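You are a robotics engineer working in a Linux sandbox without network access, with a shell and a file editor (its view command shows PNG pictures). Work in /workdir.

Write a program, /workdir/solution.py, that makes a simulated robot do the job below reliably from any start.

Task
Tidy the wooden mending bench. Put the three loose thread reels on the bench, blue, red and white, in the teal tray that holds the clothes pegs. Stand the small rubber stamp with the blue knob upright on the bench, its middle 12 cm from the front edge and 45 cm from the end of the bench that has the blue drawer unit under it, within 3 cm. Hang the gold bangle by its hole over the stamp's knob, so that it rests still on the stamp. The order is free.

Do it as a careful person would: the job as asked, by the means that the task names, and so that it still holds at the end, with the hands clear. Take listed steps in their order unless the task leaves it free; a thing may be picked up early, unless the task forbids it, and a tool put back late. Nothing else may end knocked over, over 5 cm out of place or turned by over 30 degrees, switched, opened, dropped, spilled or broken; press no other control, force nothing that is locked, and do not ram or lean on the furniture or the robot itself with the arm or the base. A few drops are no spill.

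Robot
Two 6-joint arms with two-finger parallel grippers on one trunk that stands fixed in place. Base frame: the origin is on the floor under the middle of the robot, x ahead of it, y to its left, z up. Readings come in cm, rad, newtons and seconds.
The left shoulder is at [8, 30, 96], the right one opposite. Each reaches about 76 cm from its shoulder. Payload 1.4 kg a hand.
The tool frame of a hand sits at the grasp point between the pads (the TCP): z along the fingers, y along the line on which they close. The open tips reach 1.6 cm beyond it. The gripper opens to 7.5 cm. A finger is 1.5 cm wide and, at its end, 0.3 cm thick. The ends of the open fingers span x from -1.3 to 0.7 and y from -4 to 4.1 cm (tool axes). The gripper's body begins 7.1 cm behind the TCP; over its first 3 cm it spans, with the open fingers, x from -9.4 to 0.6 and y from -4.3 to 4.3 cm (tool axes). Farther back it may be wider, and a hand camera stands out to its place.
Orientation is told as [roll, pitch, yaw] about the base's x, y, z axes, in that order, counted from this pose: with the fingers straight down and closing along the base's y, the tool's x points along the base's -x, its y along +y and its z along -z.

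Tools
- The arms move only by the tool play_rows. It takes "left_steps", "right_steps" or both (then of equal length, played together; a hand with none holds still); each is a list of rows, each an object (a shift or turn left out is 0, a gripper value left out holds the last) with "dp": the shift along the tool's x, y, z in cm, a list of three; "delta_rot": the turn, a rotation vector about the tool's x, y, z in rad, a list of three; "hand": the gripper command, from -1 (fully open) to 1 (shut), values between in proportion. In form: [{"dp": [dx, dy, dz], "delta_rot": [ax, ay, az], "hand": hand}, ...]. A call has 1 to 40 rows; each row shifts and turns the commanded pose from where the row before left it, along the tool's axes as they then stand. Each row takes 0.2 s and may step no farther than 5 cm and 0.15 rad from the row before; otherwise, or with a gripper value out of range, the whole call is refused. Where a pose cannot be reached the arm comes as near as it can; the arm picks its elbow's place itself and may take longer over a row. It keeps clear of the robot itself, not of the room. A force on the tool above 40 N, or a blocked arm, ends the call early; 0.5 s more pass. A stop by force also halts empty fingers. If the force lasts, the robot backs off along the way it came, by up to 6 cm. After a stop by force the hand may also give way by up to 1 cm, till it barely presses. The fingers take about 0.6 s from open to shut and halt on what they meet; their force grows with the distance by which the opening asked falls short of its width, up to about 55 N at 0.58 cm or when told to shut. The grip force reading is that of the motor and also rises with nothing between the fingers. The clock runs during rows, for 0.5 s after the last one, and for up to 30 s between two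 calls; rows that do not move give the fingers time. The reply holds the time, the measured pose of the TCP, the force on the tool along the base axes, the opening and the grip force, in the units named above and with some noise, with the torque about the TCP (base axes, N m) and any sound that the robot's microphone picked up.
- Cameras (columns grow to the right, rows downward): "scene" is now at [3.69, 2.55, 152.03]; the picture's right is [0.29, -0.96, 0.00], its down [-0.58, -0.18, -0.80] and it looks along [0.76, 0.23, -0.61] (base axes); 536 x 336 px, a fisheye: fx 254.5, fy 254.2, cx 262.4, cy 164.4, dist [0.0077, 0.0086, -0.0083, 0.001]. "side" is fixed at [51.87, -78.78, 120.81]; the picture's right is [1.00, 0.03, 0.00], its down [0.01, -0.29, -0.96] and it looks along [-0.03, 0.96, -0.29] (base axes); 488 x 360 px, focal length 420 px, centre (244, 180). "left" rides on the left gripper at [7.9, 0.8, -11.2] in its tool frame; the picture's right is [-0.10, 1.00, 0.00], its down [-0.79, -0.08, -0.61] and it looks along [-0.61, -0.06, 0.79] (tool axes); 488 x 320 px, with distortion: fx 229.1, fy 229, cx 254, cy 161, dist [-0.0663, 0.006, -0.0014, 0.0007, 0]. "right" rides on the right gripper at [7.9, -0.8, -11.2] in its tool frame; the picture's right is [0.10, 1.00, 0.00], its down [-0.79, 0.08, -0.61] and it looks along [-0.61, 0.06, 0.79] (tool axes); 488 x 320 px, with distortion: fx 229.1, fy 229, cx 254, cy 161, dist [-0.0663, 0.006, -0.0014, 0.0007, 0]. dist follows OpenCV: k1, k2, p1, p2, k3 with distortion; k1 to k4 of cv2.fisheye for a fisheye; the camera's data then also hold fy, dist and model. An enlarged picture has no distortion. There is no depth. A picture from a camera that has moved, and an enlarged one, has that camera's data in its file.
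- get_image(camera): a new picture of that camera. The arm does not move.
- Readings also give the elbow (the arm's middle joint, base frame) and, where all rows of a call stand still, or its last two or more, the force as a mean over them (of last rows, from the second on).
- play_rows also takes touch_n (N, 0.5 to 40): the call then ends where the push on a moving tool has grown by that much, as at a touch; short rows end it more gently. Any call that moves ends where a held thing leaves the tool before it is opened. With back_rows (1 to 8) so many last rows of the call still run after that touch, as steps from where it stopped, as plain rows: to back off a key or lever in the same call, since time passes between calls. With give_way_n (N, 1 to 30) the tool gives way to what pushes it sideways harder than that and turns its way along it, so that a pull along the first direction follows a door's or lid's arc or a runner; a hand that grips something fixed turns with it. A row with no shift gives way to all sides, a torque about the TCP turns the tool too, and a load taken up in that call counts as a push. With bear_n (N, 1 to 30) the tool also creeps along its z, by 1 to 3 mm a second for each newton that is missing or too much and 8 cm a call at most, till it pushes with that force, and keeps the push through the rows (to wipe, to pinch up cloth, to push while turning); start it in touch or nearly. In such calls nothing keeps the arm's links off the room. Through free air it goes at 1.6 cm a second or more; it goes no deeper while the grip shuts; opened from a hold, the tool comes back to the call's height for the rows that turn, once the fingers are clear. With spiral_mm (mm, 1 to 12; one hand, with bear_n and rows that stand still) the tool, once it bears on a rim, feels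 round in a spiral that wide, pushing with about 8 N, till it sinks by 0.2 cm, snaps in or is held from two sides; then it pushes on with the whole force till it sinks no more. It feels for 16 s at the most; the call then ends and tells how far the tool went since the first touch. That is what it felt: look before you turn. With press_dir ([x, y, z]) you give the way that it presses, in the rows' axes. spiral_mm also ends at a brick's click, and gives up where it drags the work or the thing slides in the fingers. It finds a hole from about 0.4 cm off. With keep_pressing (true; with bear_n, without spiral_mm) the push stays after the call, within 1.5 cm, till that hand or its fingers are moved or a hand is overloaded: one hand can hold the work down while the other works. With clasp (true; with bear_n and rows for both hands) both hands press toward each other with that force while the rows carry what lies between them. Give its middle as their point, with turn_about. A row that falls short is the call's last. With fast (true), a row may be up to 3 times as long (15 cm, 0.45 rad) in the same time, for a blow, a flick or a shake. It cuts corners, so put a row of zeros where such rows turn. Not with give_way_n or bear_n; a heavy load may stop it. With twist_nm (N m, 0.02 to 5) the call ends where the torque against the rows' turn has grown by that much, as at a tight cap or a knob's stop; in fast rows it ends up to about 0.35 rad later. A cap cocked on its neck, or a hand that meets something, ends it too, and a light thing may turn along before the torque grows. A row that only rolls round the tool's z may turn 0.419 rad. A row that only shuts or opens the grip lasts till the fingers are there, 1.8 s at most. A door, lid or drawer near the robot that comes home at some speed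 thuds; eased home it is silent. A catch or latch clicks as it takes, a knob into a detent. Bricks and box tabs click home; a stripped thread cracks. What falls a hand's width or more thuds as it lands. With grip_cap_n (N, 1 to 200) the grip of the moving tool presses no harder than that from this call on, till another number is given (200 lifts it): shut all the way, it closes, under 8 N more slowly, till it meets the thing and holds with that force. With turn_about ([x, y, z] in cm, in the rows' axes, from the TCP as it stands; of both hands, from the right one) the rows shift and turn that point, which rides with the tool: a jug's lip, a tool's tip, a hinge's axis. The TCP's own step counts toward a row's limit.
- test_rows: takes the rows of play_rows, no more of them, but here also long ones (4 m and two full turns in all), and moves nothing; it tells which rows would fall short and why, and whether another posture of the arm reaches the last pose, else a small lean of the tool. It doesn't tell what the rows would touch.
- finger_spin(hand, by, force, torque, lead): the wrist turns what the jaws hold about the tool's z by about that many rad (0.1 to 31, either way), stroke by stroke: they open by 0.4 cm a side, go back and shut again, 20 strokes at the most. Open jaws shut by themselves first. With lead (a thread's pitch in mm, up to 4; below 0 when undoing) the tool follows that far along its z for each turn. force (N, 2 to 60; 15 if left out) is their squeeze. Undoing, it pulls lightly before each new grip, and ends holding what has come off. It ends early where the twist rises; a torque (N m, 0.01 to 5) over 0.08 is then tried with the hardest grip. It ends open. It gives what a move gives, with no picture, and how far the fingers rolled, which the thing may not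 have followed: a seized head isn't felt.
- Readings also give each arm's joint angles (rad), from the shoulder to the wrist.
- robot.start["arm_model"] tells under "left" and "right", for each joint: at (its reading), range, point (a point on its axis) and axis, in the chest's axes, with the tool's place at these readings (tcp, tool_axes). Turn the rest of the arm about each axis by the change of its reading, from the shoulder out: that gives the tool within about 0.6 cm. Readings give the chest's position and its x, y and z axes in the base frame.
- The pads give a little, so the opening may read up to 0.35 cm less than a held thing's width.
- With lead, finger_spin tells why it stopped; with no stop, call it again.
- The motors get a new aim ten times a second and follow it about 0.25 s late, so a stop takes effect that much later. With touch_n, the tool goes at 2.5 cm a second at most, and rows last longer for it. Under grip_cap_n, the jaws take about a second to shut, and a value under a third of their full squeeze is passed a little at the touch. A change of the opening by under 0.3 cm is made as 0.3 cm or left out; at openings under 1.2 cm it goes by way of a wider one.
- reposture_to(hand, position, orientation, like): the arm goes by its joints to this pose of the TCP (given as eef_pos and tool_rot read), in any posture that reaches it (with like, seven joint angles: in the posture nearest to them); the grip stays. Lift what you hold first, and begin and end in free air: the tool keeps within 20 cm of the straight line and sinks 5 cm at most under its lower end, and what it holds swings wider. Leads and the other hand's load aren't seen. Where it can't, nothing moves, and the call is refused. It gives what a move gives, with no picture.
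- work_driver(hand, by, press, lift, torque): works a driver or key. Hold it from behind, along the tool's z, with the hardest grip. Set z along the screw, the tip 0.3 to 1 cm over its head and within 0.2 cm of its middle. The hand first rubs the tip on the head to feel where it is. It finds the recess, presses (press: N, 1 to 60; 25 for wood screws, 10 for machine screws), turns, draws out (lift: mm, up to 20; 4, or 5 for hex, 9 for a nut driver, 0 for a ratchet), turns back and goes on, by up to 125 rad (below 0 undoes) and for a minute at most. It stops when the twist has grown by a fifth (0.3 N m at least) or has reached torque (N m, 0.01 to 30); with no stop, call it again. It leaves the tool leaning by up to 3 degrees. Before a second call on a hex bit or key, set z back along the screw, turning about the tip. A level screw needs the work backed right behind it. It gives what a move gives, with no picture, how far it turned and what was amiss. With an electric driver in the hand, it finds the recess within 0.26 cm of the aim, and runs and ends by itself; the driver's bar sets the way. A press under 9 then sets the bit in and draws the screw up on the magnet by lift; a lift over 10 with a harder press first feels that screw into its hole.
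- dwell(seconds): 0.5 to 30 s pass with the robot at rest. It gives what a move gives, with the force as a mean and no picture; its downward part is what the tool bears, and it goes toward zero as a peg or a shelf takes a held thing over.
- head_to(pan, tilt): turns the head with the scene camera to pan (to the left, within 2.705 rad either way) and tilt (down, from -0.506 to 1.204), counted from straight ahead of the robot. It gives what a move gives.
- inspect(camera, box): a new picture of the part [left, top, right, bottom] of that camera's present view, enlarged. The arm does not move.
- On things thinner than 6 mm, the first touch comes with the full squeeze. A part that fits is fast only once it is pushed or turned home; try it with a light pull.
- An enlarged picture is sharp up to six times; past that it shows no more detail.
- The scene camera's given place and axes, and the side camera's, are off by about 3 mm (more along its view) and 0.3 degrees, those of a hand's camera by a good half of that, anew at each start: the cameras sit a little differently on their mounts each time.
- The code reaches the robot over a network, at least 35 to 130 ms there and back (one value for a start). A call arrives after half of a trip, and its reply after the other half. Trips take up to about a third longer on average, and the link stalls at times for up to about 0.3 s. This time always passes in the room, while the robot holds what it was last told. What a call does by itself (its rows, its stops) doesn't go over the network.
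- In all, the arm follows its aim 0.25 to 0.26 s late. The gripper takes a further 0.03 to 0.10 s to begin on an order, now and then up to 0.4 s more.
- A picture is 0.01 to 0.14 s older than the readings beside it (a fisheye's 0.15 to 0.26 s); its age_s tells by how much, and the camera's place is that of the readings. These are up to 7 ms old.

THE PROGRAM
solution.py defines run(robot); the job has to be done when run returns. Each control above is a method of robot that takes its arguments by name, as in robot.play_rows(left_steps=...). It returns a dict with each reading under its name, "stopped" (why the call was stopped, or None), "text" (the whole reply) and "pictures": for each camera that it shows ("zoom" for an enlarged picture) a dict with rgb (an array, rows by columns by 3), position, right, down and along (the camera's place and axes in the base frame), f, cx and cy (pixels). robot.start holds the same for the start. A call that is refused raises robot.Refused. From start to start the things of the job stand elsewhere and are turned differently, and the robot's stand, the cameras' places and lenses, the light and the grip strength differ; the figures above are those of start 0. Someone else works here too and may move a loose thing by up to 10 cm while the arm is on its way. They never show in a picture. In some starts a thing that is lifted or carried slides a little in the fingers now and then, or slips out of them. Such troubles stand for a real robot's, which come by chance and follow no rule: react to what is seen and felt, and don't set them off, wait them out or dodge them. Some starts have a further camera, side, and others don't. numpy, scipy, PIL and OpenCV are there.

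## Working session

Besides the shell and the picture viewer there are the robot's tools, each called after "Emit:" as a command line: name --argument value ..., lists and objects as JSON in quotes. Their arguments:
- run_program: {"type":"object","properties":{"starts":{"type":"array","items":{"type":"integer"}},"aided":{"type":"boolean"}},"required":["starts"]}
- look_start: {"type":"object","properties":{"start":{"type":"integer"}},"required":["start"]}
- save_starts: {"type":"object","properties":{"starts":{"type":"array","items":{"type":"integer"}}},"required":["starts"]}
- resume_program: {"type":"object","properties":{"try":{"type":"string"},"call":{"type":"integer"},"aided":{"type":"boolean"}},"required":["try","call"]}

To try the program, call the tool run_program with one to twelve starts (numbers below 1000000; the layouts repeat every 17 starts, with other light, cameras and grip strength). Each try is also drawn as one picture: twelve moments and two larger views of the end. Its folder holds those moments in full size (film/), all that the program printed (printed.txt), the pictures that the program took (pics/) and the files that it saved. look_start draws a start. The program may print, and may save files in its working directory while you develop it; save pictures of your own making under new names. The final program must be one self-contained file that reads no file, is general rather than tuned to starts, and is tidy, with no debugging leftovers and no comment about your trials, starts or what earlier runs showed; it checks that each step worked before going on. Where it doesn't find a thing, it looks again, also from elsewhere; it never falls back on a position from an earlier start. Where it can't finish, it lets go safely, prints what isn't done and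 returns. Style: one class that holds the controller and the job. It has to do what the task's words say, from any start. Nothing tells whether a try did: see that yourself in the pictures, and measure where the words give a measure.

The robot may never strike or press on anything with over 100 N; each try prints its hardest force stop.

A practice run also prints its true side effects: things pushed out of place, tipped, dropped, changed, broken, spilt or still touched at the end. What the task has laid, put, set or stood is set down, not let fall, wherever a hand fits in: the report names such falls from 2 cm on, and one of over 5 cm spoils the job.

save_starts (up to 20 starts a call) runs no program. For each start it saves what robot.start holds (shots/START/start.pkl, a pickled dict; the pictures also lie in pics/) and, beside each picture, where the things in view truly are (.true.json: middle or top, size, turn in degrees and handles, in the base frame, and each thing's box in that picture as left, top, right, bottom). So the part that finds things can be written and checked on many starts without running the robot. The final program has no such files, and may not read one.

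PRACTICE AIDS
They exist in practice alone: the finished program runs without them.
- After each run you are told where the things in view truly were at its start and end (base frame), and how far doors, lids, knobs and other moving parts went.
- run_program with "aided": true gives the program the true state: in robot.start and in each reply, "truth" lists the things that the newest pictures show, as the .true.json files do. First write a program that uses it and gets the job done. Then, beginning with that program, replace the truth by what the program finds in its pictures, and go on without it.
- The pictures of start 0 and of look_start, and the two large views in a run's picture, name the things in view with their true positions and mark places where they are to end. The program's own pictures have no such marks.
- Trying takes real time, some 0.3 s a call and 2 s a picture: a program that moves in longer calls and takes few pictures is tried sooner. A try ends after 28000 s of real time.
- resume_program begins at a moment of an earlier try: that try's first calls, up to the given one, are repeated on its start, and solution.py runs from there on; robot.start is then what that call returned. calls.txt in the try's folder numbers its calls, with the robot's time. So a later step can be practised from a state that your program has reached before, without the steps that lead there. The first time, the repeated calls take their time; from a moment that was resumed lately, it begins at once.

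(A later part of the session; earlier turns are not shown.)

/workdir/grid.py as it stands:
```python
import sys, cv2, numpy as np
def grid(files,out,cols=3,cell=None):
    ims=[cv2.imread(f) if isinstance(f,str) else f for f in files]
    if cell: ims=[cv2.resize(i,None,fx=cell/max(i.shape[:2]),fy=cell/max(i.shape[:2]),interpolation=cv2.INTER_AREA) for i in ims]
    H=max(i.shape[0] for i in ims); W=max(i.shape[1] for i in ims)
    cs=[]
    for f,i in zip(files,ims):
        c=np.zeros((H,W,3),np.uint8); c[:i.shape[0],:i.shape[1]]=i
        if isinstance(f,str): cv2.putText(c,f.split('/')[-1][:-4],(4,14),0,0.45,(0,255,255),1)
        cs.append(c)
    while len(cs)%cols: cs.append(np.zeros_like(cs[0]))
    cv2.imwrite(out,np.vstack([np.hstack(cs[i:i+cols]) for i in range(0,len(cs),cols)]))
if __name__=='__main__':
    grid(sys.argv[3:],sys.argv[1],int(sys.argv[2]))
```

```bash
cd /workdir && python - <<'E'
import pickle,numpy as np,cv2
from grid import grid
L=pickle.load(open('runs/008_start6/log.pkl','rb'))
print(type(L),len(L)); e=L[8]; print(type(e), e.keys() if hasattr(e,'keys') else [type(x) for x in e])
for i,e in enumerate(L):
    try: print(i,e['tag'] if 'tag' in e else '',end=' | ')
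    except Exception as x: pass
E
cat t3.py; python - <<'E'
import pickle
s,c=pickle.load(open('/workdir/runs/009_start0/calls.pkl','rb'))
m=s['arm_model']['right']
for k in m: print(k,m[k])
for i,(n,k,r) in enumerate(c):
    if n=='inspect' and i in(6,7,29,178): print(i,k,r['pictures']['zoom']['rgb'].shape)
E
```

```text
<class 'list'> 33
<class 'dict'> dict_keys(['tag', 'cam', 'pic', 'read', 'truth', 'P'])
0 all | 1 area | 2 edge | 3 self-inking stamp | 4 bangle | 5 thread reel | 6 tray | 7 reel hover | 8 reel at | 9 reel held | 10 reel tray | 11 reel hover | 12 reel at | 13 reel held | 14 reel tray | 15 reel hover | 16 reel at | 17 reel held | 18 reel tray | 19 area2 | 20 stamp hover | 21 stamp at | 22 stamp held | 23 area3 | 24 ring hover | 25 ring at | 26 ring touch | 27 ring held | 28 ring over | 29 ring down | 30 ring on | 31 area4 | 32 done | import pickle,time,sys
from job import *
import job
from t1 import grid
np.set_printoptions(precision=2,suppress=True,linewidth=200)
class Fake:
    def __init__(s,k,L): s.start=pickle.load(open(f'shots/{k}/start.pkl','rb')); s.next=None
    def inspect(s,**k): return {'pictures':{'zoom':s.next}}
out=[]
for k in (1,2,4,5,6,9):
    L=pickle.load(open(f'runs/008_start{k}/log.pkl','rb')); r=Fake(k,L); J=BenchJob(r); J.reading=L[0]['read']; T=L[0]['truth']
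    J.head=view_of(L[0]['pic']); r.next=L[2]['pic']; t0=time.time(); J.measure_bench()
    tr=np.array([t for t in T if 'tray' in t['name']][0]['top']); print(k,'goal err',J.goal-tr-[0,27,-.4],J.inward,'%.1fs'%(time.time()-t0))
    r.next=L[1]['pic']; t0=time.time(); f=J.survey(); print('  survey %.1fs'%(time.time()-t0))
    C=np.array([t.get('centre') or t.get('top') for t in T if any(n in t['name'] for n in('reel','stamp','bangle','tray'))])
    print('  ',[(n[:5],round(float(t.score),2),(t.place-C[apart(C,t.place).argmin()])[:2].round(2).tolist()) for n,t in J.things.items()], np.degrees(heading(J.things['stamp'].axes[:,0])).round(),[t['yaw'] for t in T if 'stamp' in t['name']],np.degrees(heading(J.things['tray'].axes[:,0])).round(1))
    r.next=L[6]['pic']; J.find_peg_spots(); print('   spots',[(s.place-J.things['tray'].place)[:2].round(1).tolist()+[round(float(s.cost),1)] for s in J.tray_spots('x')],J.peg_spots[1].max().round(2))
    v=view_of(L[6]['pic']); im=L[6]['pic']['rgb'][:,:,::-1].copy(); tray=J.things['tray']
    for u in project(v,outline(v,'tray',tray.place,tray.axes)[0]): cv2.circle(im,tuple(u.astype(int)),1,(0,0,255),-1)
    for u,m in zip(project(v,flat(J.peg_spots[0]@tray.axes.T+tray.place)+PEG_TOP*UP),J.peg_spots[1]):
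        if m>.55: cv2.circle(im,tuple(u.astype(int)),1,(255,255,255) if m>.75 else (0,0,0),-1)
    out.append(im[110:430])
    for n,fs in [(n,J.tray_spots) for n in REELS]+[('stamp',J.stamp_spots)]:
        t0=time.time(); g=J.plan(J.things[n],fs(n))
        print('   plan',n,g and (g.hand,round(g.total,1),'pitch',np.arccos(-g.axes[2,2]).round(2),'swing',(heading(-g.axes[:,0])-J.bearing(g.hand,g.place)).round(1)),'%.1fs'%(time.time()-t0))
grid(out,'v/a.png',3)
at [0.00401, 0.13771, 0.0, 2.06612, 0.9348, 1.56521, -0.00384]
range [[-2.58309, 3.01942], [-1.53589, 2.05949], [0.0, 0.0], [0.03491, 3.05433], [-1.53589, 1.53589], [0.03491, 3.10669], [-2.05949, 2.05949]]
point [[6.0, -30.0, -4.09], [8.0, -29.99, 0.0], [8.0, -29.99, 0.0], [11.63, -29.97, 26.15], [34.93, -29.88, 16.49], [38.9, -29.87, 9.1], [34.96, -29.86, 5.56]]
axis [[0.0, 0.0, 1.0], [-0.004, 1.0, 0.0], [0.0, 0.0, 0.0], [-0.004, 1.0, 0.0], [-0.004, 1.0, 0.0], [-1.0, -0.004, -0.003], [0.003, 0.0055, -1.0]]
slides [False, False, False, False, False, False, False]
tcp [30.6, -29.83, -7.55]
tool_axes [[-1.0, -0.0079, -0.003], [-0.0079, 1.0, 0.0055], [0.003, 0.0055, -1.0]]
6 {'camera': 'scene', 'box': [130, 123, 400, 213]} (536, 536, 3)
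7 {'camera': 'scene', 'box': [286, 124, 376, 214]} (536, 536, 3)
29 {'camera': 'right', 'box': [206, 70, 296, 210]} (321, 488, 3)
178 {'camera': 'scene', 'box': [130, 123, 400, 213]} (536, 536, 3)
```

```bash
cd /workdir && python - <<'E'
import pickle,numpy as np,cv2
from grid import grid
out=[]
for k in (1,4,6):
    L=pickle.load(open(f'runs/008_start{k}/log.pkl','rb'))
    for e in L:
        if e['tag'] in('reel tray',): out.append(e['pic']['rgb'][:,:,::-1].copy())
    out[-1]=[e for e in L if e['tag'] in('area4',)][0]['pic']['rgb'][110:430,:488,::-1].copy()
grid(out,'v/a.png',3)
E
```

```text
(no output)
```

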